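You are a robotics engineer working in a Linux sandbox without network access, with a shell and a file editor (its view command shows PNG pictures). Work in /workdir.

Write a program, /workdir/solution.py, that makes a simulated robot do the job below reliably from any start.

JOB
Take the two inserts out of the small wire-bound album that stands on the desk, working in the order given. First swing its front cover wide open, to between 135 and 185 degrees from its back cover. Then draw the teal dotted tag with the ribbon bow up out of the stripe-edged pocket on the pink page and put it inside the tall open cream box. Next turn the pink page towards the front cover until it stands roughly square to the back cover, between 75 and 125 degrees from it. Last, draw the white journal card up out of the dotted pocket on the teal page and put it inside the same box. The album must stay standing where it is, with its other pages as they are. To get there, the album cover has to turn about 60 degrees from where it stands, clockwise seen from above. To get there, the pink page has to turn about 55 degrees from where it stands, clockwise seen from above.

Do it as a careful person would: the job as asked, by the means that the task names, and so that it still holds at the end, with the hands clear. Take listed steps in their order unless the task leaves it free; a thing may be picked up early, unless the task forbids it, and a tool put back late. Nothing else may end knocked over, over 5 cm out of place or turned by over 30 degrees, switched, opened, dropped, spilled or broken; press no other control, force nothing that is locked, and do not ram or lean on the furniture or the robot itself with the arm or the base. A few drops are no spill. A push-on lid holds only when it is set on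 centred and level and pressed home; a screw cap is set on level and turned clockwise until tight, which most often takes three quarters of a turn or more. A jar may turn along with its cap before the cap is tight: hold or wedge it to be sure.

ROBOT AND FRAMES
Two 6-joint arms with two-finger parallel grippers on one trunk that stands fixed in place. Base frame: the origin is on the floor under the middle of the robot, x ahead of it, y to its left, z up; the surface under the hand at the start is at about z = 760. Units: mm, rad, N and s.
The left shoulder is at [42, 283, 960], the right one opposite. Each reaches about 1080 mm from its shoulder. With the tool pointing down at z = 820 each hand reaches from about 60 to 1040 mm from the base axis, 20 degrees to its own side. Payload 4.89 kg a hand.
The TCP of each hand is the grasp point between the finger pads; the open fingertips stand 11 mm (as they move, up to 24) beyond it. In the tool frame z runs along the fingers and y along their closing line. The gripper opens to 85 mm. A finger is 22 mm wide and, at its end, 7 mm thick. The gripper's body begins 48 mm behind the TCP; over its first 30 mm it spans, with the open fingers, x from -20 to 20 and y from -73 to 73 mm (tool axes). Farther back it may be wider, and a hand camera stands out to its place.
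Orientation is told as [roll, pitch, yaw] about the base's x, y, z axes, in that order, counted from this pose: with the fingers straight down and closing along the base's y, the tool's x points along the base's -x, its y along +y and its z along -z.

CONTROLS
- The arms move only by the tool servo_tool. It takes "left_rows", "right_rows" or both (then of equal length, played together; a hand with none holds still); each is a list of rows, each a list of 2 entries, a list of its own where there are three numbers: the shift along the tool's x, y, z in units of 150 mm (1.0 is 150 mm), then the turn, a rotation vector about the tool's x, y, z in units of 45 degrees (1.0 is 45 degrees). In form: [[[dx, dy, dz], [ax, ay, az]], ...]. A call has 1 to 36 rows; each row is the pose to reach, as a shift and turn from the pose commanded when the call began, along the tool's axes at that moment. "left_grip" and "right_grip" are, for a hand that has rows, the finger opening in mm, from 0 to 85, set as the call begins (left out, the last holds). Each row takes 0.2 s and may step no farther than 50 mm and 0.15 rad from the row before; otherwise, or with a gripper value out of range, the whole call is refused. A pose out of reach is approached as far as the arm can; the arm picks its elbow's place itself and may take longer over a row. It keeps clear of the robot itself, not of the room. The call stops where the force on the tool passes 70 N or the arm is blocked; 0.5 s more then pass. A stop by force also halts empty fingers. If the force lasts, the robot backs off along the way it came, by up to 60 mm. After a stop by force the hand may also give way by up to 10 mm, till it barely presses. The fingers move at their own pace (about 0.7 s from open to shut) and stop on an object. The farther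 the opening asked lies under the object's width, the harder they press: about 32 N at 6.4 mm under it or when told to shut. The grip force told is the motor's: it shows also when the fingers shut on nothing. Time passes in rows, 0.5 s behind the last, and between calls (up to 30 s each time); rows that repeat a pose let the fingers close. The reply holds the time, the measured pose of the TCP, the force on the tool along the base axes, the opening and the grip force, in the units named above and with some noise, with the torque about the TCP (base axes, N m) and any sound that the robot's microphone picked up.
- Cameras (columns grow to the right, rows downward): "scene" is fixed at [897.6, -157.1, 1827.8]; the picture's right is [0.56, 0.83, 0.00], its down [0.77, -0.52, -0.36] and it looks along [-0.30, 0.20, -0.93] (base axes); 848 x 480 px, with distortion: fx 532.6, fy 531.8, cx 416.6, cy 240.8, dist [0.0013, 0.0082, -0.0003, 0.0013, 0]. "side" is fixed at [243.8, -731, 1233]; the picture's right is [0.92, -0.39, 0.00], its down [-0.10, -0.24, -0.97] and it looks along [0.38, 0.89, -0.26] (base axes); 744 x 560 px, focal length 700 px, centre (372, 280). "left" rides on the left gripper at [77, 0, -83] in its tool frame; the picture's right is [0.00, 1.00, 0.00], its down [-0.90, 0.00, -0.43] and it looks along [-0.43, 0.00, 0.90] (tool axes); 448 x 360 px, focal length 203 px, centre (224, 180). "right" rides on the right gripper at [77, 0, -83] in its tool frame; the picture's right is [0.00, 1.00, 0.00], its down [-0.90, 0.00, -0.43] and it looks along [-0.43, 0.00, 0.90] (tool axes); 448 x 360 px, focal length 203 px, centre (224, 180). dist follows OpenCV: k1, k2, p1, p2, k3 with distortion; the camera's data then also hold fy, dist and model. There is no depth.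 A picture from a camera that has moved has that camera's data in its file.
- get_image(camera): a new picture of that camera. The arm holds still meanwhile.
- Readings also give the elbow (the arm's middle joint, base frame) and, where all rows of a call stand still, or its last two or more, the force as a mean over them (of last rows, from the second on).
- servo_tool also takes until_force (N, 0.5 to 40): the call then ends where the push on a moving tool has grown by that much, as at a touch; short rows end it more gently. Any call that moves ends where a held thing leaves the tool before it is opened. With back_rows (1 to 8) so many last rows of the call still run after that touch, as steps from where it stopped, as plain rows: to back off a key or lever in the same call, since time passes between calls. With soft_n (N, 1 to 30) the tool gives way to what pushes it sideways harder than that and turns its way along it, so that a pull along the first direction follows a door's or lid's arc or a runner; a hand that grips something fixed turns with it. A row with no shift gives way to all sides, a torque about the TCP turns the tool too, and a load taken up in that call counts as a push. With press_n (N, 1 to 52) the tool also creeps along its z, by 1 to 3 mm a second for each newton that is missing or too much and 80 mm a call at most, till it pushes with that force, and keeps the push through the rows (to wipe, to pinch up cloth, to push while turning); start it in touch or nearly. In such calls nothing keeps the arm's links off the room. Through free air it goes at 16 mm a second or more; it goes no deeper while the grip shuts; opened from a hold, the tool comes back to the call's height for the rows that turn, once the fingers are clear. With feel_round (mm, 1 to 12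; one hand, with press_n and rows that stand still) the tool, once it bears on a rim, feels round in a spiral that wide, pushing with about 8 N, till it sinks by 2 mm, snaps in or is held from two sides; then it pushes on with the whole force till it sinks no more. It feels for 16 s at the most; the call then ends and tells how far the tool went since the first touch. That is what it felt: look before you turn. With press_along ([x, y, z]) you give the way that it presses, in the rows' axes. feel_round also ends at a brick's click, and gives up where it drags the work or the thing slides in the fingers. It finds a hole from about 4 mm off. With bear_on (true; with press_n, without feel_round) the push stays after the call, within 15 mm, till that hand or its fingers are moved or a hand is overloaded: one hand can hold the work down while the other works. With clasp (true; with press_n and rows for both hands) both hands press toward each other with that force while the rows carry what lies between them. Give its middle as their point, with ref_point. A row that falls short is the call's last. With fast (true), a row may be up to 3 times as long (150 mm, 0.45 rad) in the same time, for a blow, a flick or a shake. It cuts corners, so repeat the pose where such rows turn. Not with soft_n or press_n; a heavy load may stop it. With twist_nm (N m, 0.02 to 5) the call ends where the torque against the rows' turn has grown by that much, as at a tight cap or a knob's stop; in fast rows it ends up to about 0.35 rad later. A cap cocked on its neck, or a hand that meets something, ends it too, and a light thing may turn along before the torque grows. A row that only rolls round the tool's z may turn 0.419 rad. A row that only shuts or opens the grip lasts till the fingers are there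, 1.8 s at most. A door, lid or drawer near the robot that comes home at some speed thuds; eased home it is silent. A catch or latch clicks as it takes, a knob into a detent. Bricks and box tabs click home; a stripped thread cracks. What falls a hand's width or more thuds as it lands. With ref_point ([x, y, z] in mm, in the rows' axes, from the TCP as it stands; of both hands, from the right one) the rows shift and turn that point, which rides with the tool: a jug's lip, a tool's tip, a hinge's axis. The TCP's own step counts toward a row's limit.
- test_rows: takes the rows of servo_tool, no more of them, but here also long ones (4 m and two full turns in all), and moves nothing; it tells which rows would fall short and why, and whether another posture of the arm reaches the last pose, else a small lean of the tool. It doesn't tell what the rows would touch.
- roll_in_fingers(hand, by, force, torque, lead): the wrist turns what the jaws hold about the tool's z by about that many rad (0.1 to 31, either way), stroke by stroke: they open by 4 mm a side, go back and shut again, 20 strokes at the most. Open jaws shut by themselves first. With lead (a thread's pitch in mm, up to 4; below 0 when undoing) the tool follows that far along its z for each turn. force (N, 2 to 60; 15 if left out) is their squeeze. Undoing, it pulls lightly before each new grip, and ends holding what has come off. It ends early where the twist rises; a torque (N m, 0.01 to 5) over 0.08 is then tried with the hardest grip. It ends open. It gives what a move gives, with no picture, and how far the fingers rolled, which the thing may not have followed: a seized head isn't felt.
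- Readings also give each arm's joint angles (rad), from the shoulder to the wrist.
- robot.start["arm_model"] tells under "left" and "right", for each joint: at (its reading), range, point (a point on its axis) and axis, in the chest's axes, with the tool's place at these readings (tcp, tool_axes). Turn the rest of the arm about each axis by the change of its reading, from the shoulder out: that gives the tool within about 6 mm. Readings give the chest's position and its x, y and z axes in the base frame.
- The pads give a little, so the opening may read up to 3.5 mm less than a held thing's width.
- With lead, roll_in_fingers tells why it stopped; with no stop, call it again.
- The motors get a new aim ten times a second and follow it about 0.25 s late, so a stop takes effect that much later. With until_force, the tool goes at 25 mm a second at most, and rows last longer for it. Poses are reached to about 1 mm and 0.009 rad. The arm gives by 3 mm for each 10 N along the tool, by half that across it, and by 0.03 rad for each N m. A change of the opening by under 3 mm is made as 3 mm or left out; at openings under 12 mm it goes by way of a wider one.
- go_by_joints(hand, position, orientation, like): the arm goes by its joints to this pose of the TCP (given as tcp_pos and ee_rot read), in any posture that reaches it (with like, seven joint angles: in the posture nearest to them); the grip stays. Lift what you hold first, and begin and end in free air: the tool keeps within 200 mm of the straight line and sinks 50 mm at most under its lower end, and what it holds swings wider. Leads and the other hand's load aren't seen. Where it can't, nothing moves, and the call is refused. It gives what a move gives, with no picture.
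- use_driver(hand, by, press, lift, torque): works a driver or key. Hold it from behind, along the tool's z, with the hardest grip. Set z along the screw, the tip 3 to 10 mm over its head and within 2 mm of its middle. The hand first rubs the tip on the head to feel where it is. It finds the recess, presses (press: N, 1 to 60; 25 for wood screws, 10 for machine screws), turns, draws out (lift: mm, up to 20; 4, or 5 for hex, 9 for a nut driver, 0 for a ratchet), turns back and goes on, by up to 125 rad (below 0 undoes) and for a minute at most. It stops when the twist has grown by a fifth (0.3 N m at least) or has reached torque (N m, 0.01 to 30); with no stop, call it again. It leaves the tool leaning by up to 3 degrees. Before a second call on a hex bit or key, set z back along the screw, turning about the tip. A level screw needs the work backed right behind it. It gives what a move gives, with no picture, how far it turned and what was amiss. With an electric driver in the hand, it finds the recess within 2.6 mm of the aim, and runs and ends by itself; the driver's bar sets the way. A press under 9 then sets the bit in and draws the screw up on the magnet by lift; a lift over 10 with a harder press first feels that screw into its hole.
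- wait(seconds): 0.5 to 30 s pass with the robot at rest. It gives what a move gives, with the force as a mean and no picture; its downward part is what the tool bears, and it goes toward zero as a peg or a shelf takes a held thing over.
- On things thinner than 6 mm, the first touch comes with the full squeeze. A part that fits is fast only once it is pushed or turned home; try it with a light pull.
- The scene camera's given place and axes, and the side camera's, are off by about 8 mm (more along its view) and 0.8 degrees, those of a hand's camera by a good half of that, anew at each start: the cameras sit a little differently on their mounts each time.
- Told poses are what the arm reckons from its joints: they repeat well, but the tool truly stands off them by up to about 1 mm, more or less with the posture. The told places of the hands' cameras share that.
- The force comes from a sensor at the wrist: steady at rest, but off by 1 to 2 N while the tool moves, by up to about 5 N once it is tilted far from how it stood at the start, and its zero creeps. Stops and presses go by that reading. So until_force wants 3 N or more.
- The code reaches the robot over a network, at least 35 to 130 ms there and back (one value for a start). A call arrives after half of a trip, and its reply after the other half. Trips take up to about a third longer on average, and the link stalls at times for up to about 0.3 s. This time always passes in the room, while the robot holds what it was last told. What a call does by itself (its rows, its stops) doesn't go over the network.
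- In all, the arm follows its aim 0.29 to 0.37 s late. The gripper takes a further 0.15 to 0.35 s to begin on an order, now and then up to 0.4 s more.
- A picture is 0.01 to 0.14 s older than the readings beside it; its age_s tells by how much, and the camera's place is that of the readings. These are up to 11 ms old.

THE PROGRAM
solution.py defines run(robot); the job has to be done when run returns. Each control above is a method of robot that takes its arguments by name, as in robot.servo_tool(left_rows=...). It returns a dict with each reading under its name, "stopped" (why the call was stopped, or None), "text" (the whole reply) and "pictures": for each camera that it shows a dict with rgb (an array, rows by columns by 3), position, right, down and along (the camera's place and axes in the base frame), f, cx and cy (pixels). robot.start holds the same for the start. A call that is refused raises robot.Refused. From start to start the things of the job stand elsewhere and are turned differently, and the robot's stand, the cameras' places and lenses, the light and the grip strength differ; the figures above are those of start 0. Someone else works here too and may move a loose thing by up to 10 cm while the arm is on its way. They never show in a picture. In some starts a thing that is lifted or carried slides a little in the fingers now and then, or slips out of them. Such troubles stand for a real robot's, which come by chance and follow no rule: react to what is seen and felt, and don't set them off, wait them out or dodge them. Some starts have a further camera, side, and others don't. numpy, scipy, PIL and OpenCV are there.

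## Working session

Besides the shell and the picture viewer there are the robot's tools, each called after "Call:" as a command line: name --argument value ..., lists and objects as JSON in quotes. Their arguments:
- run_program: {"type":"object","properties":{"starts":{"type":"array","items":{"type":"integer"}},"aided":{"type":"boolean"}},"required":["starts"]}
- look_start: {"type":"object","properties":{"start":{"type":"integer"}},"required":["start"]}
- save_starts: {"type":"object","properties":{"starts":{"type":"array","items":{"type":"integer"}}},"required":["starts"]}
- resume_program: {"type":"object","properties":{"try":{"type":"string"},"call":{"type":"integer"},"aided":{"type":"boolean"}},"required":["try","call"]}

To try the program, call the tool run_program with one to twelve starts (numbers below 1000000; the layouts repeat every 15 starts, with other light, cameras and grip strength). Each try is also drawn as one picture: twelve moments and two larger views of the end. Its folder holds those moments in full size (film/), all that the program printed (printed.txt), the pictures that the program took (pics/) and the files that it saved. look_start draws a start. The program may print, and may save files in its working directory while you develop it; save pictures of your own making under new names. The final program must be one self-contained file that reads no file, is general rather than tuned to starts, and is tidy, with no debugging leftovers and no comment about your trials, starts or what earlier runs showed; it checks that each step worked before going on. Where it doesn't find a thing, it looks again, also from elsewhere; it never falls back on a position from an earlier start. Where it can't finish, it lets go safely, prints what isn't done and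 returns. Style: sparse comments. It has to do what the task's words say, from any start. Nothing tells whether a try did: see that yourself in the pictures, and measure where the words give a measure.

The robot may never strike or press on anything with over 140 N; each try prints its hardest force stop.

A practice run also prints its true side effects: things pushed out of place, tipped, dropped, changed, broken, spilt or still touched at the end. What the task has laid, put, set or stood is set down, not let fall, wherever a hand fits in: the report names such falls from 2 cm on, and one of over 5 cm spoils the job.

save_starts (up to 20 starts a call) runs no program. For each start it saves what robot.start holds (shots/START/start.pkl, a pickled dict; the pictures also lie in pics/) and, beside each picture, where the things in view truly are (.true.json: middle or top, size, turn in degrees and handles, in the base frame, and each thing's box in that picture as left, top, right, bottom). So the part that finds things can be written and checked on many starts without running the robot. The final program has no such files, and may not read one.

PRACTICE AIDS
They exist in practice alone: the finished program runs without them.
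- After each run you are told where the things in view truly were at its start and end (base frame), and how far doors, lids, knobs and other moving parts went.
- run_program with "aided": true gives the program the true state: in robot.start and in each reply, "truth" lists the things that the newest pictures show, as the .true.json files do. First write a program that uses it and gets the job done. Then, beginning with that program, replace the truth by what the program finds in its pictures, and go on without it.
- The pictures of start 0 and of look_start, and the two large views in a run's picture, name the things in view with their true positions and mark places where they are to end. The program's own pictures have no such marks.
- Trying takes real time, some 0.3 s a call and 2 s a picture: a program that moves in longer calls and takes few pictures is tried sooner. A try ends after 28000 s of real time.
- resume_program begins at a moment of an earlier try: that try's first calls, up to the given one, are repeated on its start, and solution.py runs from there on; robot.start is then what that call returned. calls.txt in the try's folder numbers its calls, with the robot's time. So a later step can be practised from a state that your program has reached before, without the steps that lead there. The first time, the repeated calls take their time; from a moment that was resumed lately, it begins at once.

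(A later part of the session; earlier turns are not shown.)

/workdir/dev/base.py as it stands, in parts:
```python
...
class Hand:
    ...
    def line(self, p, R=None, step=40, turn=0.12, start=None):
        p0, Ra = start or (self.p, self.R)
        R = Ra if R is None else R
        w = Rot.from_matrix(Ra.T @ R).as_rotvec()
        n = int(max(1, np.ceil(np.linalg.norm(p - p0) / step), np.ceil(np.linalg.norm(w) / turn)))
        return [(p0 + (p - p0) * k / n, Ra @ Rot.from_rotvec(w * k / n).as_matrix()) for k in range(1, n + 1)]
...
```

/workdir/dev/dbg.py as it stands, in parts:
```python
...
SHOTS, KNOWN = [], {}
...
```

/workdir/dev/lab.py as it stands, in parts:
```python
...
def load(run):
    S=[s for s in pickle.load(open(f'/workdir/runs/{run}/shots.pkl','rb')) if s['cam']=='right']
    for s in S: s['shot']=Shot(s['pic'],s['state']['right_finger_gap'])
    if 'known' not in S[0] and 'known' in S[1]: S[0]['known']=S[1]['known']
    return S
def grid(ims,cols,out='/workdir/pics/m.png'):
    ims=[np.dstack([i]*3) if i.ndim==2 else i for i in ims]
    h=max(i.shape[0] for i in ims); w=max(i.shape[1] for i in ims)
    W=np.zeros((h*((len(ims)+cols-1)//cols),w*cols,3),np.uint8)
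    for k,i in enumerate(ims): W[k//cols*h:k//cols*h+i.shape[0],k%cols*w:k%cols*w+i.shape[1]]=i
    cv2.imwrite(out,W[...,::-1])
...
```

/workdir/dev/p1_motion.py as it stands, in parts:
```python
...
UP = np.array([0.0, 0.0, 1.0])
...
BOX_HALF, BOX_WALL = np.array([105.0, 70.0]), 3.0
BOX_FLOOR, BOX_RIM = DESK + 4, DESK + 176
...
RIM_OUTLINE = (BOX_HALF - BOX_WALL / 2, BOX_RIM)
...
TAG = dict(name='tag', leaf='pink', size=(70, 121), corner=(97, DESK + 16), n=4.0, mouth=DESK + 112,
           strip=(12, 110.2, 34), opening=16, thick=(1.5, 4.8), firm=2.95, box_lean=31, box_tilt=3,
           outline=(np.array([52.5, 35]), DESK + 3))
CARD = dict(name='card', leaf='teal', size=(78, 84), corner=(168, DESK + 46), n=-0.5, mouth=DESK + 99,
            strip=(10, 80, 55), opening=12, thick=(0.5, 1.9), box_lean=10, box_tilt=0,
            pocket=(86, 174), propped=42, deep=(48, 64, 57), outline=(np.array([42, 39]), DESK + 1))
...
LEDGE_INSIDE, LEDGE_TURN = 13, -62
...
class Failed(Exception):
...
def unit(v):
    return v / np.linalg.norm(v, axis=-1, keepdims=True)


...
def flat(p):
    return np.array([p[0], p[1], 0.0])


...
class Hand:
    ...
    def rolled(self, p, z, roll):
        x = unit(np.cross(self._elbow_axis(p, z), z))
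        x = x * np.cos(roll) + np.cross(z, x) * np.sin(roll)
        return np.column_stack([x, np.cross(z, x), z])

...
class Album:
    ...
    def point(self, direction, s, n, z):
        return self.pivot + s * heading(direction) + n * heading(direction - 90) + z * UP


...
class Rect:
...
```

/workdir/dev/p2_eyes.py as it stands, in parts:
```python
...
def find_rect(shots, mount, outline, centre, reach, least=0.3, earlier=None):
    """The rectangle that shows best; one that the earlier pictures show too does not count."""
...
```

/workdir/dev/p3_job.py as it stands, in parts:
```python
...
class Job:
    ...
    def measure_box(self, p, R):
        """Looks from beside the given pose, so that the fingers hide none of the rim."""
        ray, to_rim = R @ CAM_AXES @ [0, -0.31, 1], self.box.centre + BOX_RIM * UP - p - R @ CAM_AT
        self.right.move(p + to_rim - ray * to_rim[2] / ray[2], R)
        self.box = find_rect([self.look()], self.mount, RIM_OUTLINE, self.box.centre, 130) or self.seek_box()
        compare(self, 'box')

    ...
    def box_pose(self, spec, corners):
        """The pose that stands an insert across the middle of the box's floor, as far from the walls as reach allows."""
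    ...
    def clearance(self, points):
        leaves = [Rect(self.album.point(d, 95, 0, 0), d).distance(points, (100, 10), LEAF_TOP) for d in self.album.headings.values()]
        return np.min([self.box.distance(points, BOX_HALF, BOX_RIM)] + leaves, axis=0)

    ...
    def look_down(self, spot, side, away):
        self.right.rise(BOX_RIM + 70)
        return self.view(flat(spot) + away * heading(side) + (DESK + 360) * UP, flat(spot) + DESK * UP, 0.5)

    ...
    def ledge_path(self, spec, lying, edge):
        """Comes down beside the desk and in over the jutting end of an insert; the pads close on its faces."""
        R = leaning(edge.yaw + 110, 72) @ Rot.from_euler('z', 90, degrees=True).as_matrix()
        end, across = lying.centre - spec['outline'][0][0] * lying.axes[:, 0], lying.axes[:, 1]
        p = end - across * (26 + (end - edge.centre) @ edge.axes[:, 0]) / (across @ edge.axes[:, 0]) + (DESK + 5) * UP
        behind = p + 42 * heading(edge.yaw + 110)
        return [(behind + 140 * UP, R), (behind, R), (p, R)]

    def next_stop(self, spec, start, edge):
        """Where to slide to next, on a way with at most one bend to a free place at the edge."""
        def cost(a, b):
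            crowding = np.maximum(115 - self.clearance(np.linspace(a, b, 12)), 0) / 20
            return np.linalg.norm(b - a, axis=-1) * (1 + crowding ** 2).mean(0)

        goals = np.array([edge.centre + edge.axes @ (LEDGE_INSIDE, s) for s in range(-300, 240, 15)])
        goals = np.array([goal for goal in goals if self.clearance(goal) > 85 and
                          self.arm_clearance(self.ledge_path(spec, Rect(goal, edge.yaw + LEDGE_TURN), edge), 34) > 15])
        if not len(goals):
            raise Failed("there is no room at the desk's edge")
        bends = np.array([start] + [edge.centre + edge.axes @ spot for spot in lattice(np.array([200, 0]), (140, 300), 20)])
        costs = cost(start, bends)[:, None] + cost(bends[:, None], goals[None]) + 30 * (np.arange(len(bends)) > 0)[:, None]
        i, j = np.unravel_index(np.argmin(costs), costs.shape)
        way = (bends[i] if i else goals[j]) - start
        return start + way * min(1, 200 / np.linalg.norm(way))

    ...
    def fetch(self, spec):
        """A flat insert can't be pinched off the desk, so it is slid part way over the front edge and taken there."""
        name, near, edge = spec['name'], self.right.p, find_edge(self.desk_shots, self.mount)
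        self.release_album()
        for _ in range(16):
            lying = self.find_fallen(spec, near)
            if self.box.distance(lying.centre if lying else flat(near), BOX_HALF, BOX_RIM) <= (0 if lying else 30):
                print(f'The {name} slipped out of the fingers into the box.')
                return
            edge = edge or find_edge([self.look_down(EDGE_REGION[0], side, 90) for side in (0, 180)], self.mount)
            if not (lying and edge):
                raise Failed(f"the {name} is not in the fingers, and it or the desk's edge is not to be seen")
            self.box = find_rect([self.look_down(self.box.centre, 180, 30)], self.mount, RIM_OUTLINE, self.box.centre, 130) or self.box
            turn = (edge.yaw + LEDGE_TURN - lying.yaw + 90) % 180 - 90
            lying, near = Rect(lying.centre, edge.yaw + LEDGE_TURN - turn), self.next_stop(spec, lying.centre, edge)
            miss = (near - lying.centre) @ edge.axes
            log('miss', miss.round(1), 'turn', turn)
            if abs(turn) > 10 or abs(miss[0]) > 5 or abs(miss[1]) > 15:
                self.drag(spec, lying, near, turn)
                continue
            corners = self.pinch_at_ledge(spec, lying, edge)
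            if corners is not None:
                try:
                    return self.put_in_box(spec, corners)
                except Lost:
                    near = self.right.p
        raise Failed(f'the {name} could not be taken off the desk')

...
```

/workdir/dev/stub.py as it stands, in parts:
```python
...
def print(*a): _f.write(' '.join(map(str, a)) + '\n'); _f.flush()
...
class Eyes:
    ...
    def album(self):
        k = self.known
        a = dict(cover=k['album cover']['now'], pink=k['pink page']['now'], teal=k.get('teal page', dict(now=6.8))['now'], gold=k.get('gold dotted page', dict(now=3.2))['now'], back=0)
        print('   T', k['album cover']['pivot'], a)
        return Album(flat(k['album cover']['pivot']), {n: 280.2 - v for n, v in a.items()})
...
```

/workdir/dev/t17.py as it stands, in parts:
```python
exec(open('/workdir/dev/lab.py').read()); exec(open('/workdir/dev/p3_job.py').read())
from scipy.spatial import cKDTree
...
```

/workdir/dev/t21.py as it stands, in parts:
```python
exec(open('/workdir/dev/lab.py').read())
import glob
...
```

```bash
cd /workdir; cp dev/good_040.py solution.py; cat runs/055_start61/log.txt
```

```text
edge [ 437. -130.] 0.0 0.24
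rect 763.0 [740.2 -42.1] 68.0 0.39 0.43
rect 763.0 [740.2 -43.1] 67.5 0.52 0.56
   near [681. -93.] found (array([740.2, -43.1]), np.float64(67.5)) true [746.0, -32.0, 762.0] -22.0 90 box [ 504. -192.] t 124.0
rect 936.0 [ 502. -190.] 113.0 0.29 0.3
miss [-43.2  13.1] turn 50.5
drag [740.2 -43.1] -112.5 to [697. -30.] turn 50.5 gap 75.0 lean -1.0
rect 763.0 [724. -31.] 80.0 0.51 0.55
   near [697. -30.] found (array([724., -31.]), np.float64(80.0)) true [727.0, -20.0, 762.0] -10.0 90 box [ 504. -192.] t 152.0
rect 936.0 [ 502. -191.] 112.5 0.29 0.29
miss [-47.  21.] turn 38.0
drag [724. -31.] -100.0 to [677. -10.] turn 38.0 gap 75.0 lean -1.0
rect 763.0 [684.  -9.] 108.5 0.52 0.56
   near [677. -10.] found (array([684.,  -9.]), np.float64(108.5)) true [682.0, 1.0, 762.0] 18.0 90 box [ 504. -192.] t 178.0
rect 936.0 [ 502. -190.] 113.0 0.29 0.3
miss [-186.9   71.1] turn 9.5
drag [684.  -9.] -71.5 to [497.  62.] turn 9.5 gap 75.0 lean -1.0
rect 763.0 [530.06451351  40.09939444] 112.5 0.5 0.56
   near [497.  62.] found (array([530.06451351,  40.09939444]), np.float64(112.5)) true [527.0, 51.0, 762.0] 22.0 90 box [ 502. -190.] t 204.8
rect 936.0 [ 502. -190.] 112.5 0.29 0.28
miss [-80.1   9.9] turn 5.5
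drag [530.06451351  40.09939444] -67.5 to [450.  50.] turn 5.5 gap 75.0 lean -1.0
rect 763.0 [464.  43.] 119.5 0.52 0.57
   near [450.  50.] found (array([464.,  43.]), np.float64(119.5)) true [460.0, 53.0, 762.0] 29.0 90 box [ 502. -190.] t 230.9
rect 936.0 [ 502. -191.] 112.5 0.29 0.29
miss [-14.   7.] turn -1.5
drag [464.  43.] -60.5 to [450.  50.] turn -1.5 gap 75.0 lean -1.0
rect 763.0 [455.  45.] 118.0 0.54 0.57
   near [450.  50.] found (array([455.,  45.]), np.float64(118.0)) true [451.0, 56.0, 762.0] 29.0 90 box [ 502. -190.] t 257.0
rect 936.0 [ 503. -191.] 112.5 0.28 0.28
miss [-5.  5.] turn 0.0
   slide tag ledge t 275.7 [-30.  -9.  37.] foot 760.0 tilt 87 z 767.9 gap 10.0 [0.8, -1.0, 13.2] 
   slide tag raised t 281.0 [-29.  -1.  37.] foot 965.0 tilt 74 z 996.6 gap 2.4 [0.9, 0.3, 2.7] 
room 8.7 roll -0.13
rect 936.0 [ 503. -195.] 113.0 0.55 0.51
   boxerr [-1. -3.] 0.0 at [504.0, -192.0, 848.0]
room 8.7 roll -0.14
floor 15.0 [0.2 0.2 0.3]
floor 14.8 [-0.3  0.   2.6]
   slide tag check t 306.4 [-31.  -1.  41.] foot 764.0 tilt 12 z 882.6 gap 2.8 [-0.5, 0.3, 2.6] 
   after [('dotted tag', [464.0, -166.0, 766.0], 90), ('photo box', [504.0, -192.0, 848.0], 0), ('journal card', [937.0, 1.0, 848.0], 0)]
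```

View /workdir/runs/055_start61/film.png

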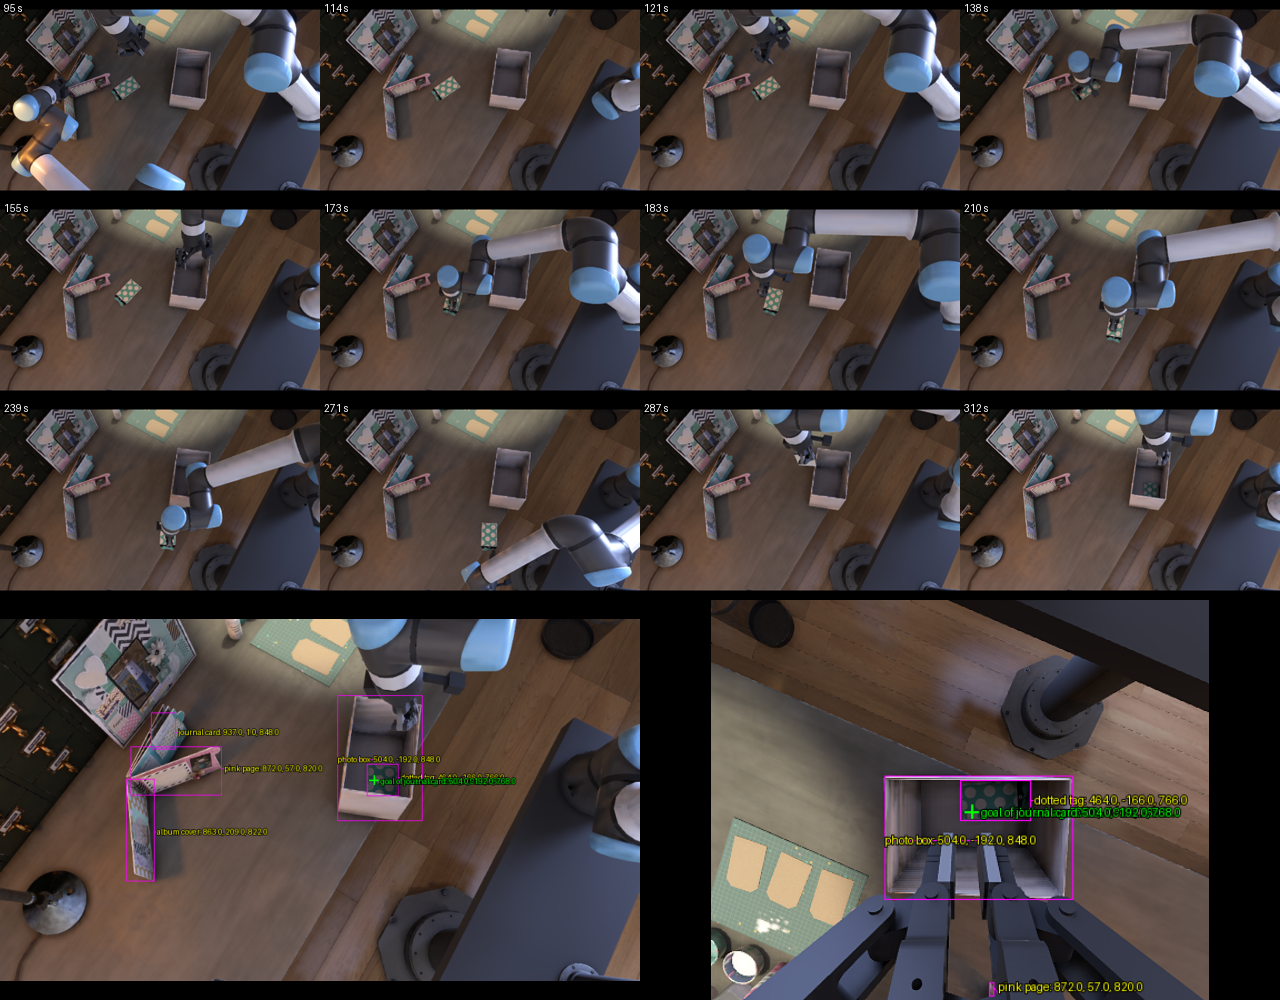

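```bash
cd /workdir; python - <<'E'
def sub(path, pairs):
    s=open(path).read()
    for a,b in pairs:
        assert s.count(a)==1,(s.count(a),a)
        s=s.replace(a,b)
    open(path,'w').write(s)
sub('dev/p3_job.py',[
("""            self.box = find_rect([self.look_down(self.box.centre, 180, 30)], self.mount, RIM_OUTLINE, self.box.centre, 130) or self.box
""","""            over_box = self.box.centre + (BOX_RIM + 130) * UP
            self.measure_box(over_box, self.right.rolled(over_box, -UP, 0.5))
"""),
])
E
cat > dev/t22.py <<'E'
exec(open('/workdir/dev/lab.py').read())
keep=slide=compare=lambda *a:None
exec(open('/workdir/dev/p3_job.py').read())
import json
class Rb: start={}
boxes={}
for i in range(15):
    for t in json.load(open(f'/workdir/shots/{i}/pics/000_scene.true.json'))['things']:
        if t['name']=='photo box': boxes[i]=t
PIV={**{i:(928,130) for i in (0,1,2,5,11,12)},3:(878,130),7:(878,130),4:(928,80),6:(928,180),8:(878,180),9:(878,80),**{i:(978,130) for i in (10,13,14)}}
BX={0:(521,-136),1:(504,-192),2:(518,-291),3:(626,-67),4:(582,-358),5:(521,-288),6:(574,-240),7:(461,-75),8:(640,-17),9:(534,-546),10:(557,-216),11:(566,-188),12:(520,-195),13:(563,-116),14:(540,-432)}
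out=[]
log=lambda *a: out.append(a[1]) if a[0]=='room' else None
ims=[]
for i in range(15):
    J=Job(Rb); J.state['right_finger_gap']=2
    yaw=boxes[i]['yaw'] if i in boxes else 90
    J.box=Rect(flat(np.array(BX[i],float)),yaw); J.album=Album(flat(np.array(PIV[i],float)),dict(back=280.4, gold=277, teal=273.5, pink=233.5, cover=131.3))
    edge=Rect(np.array([PIV[i][0]-490.,-130,0]),0)
    res=[]
    for spec in (TAG,CARD):
        for dt,dx in ((0,0),(10,5),(-10,5),(10,-5),(-10,-5)):
            lying=Rect(edge.centre+[13+dx,0,0],LEDGE_TURN+dt)
            p,R=J.ledge_path(spec,lying,edge)[-1]
            spots = np.array(list(product((-1, 1), repeat=2))) * spec['outline'][0] @ lying.axes.T + lying.centre - flat(p)
            corners = spots @ np.column_stack([R[:, 0], 0 * UP, unit(flat(R[:, 2]))])
            try: J.box_pose(spec,corners); res.append(float(out[-1]))
            except Failed: res.append(None)
    im=np.full((400,280,3),40,np.uint8)
    P=lambda q:(int((q[0]-350)/2.5),int((300-q[1])/2.5))
    cv2.line(im,P((edge.centre[0],300)),P((edge.centre[0],-700)),(120,120,120))
    cv2.polylines(im,[np.array([P(J.box.centre+J.box.axes@(BOX_HALF*s)) for s in ((1,1),(1,-1),(-1,-1),(-1,1))])],True,(255,255,200))
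    for d in J.album.headings.values(): cv2.line(im,P(J.album.pivot),P(J.album.point(d,190,0,0)),(255,150,150))
    cv2.rectangle(im,P((PIV[i][0]-231,PIV[i][1]-471)),P((1100,-800)),(0,160,120))
    t0=time.time()
    for st in [(PIV[i][0]-170,PIV[i][1]-130),(PIV[i][0]-150,PIV[i][1]-350),(BX[i][0]+170,BX[i][1])]:
        q=flat(np.array(st,float))
        if J.clearance(q)<30: continue
        for k in range(8):
            try: n=J.next_stop(TAG,q,edge)
            except Failed as e: print(e); break
            if np.linalg.norm(n-q)<1: break
            cv2.line(im,P(q),P(n),(0,255,0)); cv2.circle(im,P(n),2,(255,255,0),-1); q=n
    cv2.putText(im,str(i),(3,14),0,0.5,(255,255,255)); ims.append(im)
    print(i,i in boxes,yaw,res,round(time.time()-t0,1))
grid(ims,5)
E
python dev/t22.py
```

```text
0 True 136.0 [8.3, 8.7, 8.7, 8.3, 8.7, 9.9, 9.9, 9.9, 9.9, 9.9] 0.4
1 True 113.0 [8.3, 8.7, 8.7, 8.3, 8.7, 9.9, 9.9, 9.9, 9.9, 9.9] 0.4
2 True 124.0 [8.2, 8.7, 8.7, 8.2, 8.7, 9.8, 9.8, 9.8, 9.8, 9.8] 0.4
3 True 155.0 [8.3, 8.7, 8.7, 8.3, 8.7, 9.9, 9.9, 9.9, 9.9, 9.9] 0.7
4 True 38.0 [8.4, 8.8, 8.8, 8.4, 8.8, 10.0, 10.0, 10.0, 10.0, 10.0] 0.9
5 True 85.0 [8.3, 8.7, 8.7, 8.3, 8.7, 9.9, 9.9, 9.9, 9.9, 9.9] 0.5
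6 True -4.0 [8.3, 8.7, 8.7, 8.3, 8.7, 9.9, 9.9, 9.9, 9.9, 9.9] 0.6
7 True 89.0 [8.3, 8.7, 8.7, 8.3, 8.7, 9.9, 9.9, 9.9, 9.9, 9.9] 0.4
8 True -49.0 [8.3, 8.7, 8.7, 8.3, 8.7, 9.9, 9.9, 9.9, 9.9, 9.9] 0.9
9 True 120.0 [8.3, 8.7, 8.7, 8.3, 8.7, 9.9, 9.9, 9.9, 9.9, 9.9] 1.1
10 True 68.0 [8.3, 8.7, 8.7, 8.3, 8.7, 9.9, 10.0, 9.9, 9.9, 9.9] 0.4
11 True 115.0 [8.3, 8.7, 8.7, 8.3, 8.7, 9.9, 9.9, 9.9, 9.9, 9.9] 0.7
12 True 138.0 [8.3, 8.7, 8.7, 8.3, 8.7, 9.9, 9.9, 9.9, 9.9, 9.9] 0.4
13 True 82.0 [8.3, 8.7, 8.7, 8.3, 8.7, 9.9, 9.9, 9.9, 9.9, 9.9] 0.3
14 True 95.0 [8.3, 8.7, 8.7, 8.3, 8.7, 9.9, 9.9, 9.9, 9.9, 9.9] 0.7<string>:450: RuntimeWarning: divide by zero encountered in scalar divide
```

View /workdir/pics/m.png

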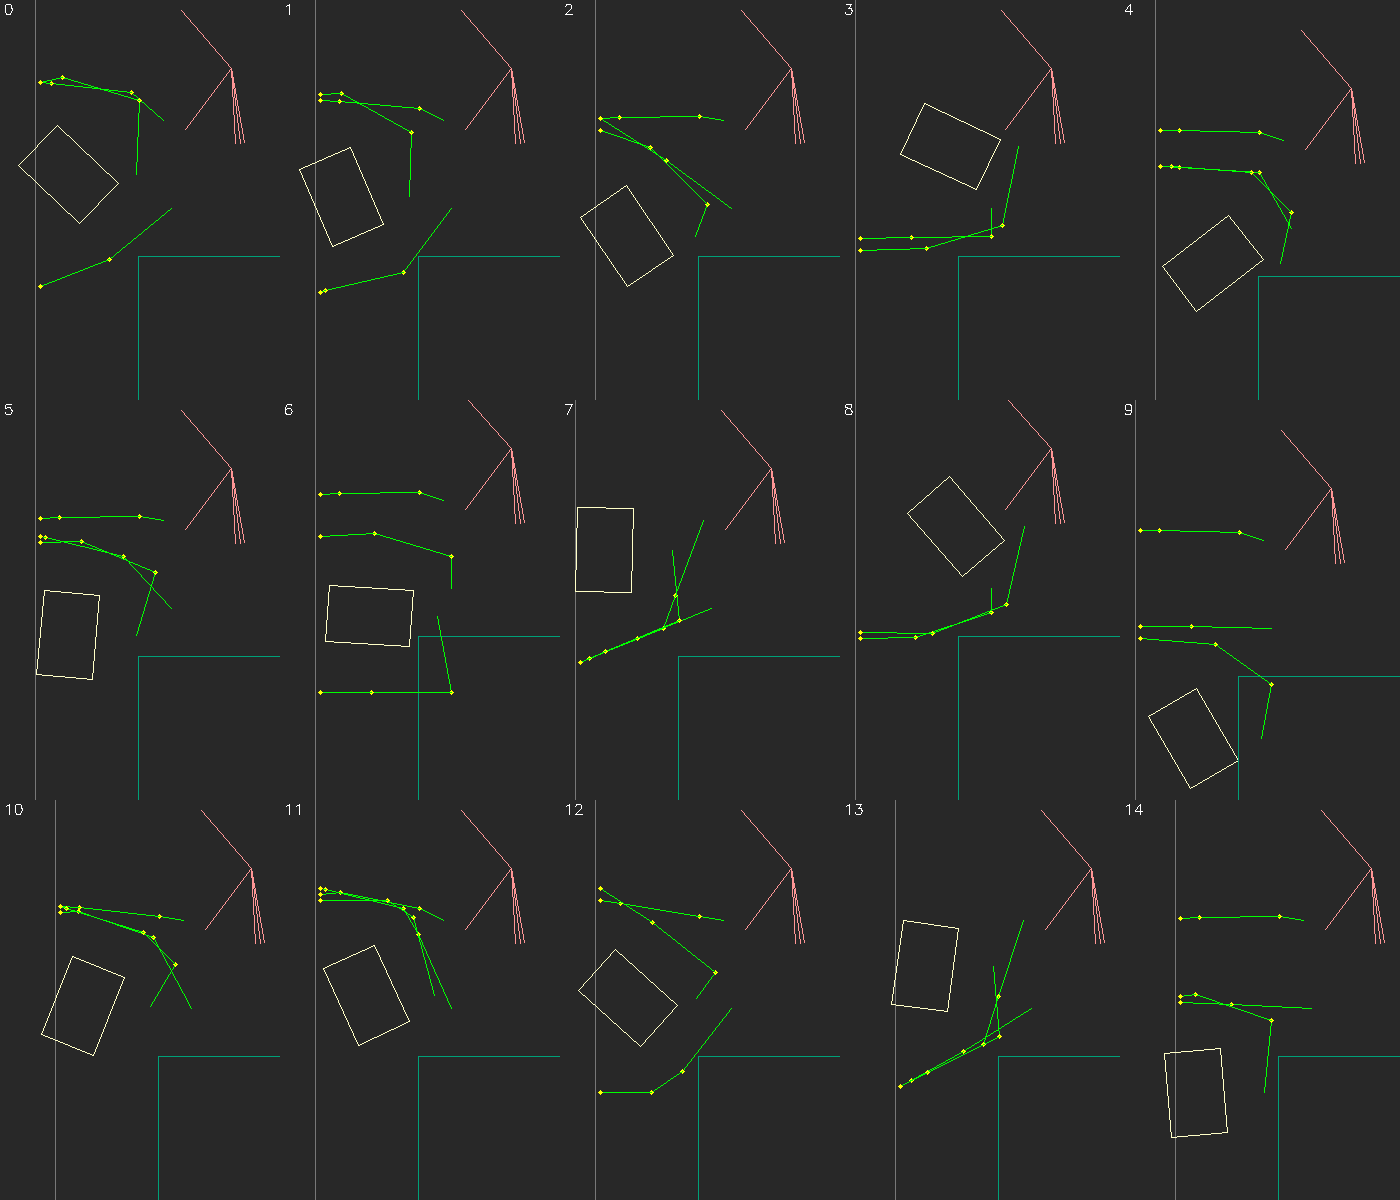

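```bash
cd /workdir; python - <<'E'
def sub(path, pairs):
    s=open(path).read()
    for a,b in pairs:
        assert s.count(a)==1,(s.count(a),a)
        s=s.replace(a,b)
    open(path,'w').write(s)
sub('dev/p3_job.py',[
("""        costs = cost(start, bends)[:, None] + cost(bends[:, None], goals[None]) + 30 * (np.arange(len(bends)) > 0)[:, None]
""","""        costs = cost(start, bends)[:, None] + cost(bends[:, None], goals[None]) + 300 * (goals[:, 1] < self.box.centre[1])
        costs[1:] += 30
"""),
("return start + way * min(1, 200 / np.linalg.norm(way))","return start + way * 200 / max(np.linalg.norm(way), 200)"),
('''"""Where to slide to next, on a way with at most one bend to a free place at the edge."""''',
 '''"""Where to slide to next, on a way with at most one bend to a free place at the edge, left of the box if near enough."""'''),
])
E
cat > dev/drop.py <<'E'

# Test harness: lets go of an insert after a distance that depends on the start.
import zlib
_put, _fol = Job.put_in_box, Hand.follow
DROP = dict(left=None)
def put_in_box(self, spec, corners):
    if spec is WHICH and DROP['left'] is None:
        p, R = self.box_pose(spec, corners)
        total = np.linalg.norm((p - self.right.p)[:2])
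        DROP['left'] = 100 + 0.85 * total * (zlib.crc32(self.robot.start['pictures']['right']['rgb'].tobytes()) % 100) / 100
        print('drop after', round(DROP['left']), 'of', round(total + 100))
    return _put(self, spec, corners)
def follow(self, poses, grip=None, **o):
    if self.name == 'right' and DROP['left'] is not None and DROP['left'] >= 0:
        last = self.p
        for i, (p, R) in enumerate(poses):
            DROP['left'] -= np.linalg.norm(p - last); last = p
            if DROP['left'] < 0:
                _fol(self, poses[:i + 1], grip, **o)
                _fol(self, [(self.p, self.R)] * 3, 14)
                _fol(self, [(self.p, self.R)] * 3, 0)
                return 'the held thing left the tool'
    return _fol(self, poses, grip, **o)
Job.put_in_box, Hand.follow = put_in_box, follow
_find = Job.find_fallen
def find(self, spec, near):
    t = _find(self, spec, near); k = KNOWN['dotted tag' if spec is TAG else 'journal card']
    log('   near', np.round(near[:2]), 'found', t and (t.centre[:2].round(), t.yaw), 'true', k['centre'], k['yaw'], k['tilt'], 'box', self.box.centre[:2], 't', self.state['t'])
    return t
Job.find_fallen = find
_turn = Job.turn_leaf
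def turn(self, leaf, goal=None):
    if leaf == 'pink' and WHICH is TAG: raise Failed('test over')
    return _turn(self, leaf, goal)
Job.turn_leaf = turn
E
(cat dev/p1_motion.py dev/p2_eyes.py dev/p3_job.py dev/dbg.py dev/drop.py; echo "WHICH = TAG") > solution.py; python -m py_compile solution.py
```

```text
(no output)
```

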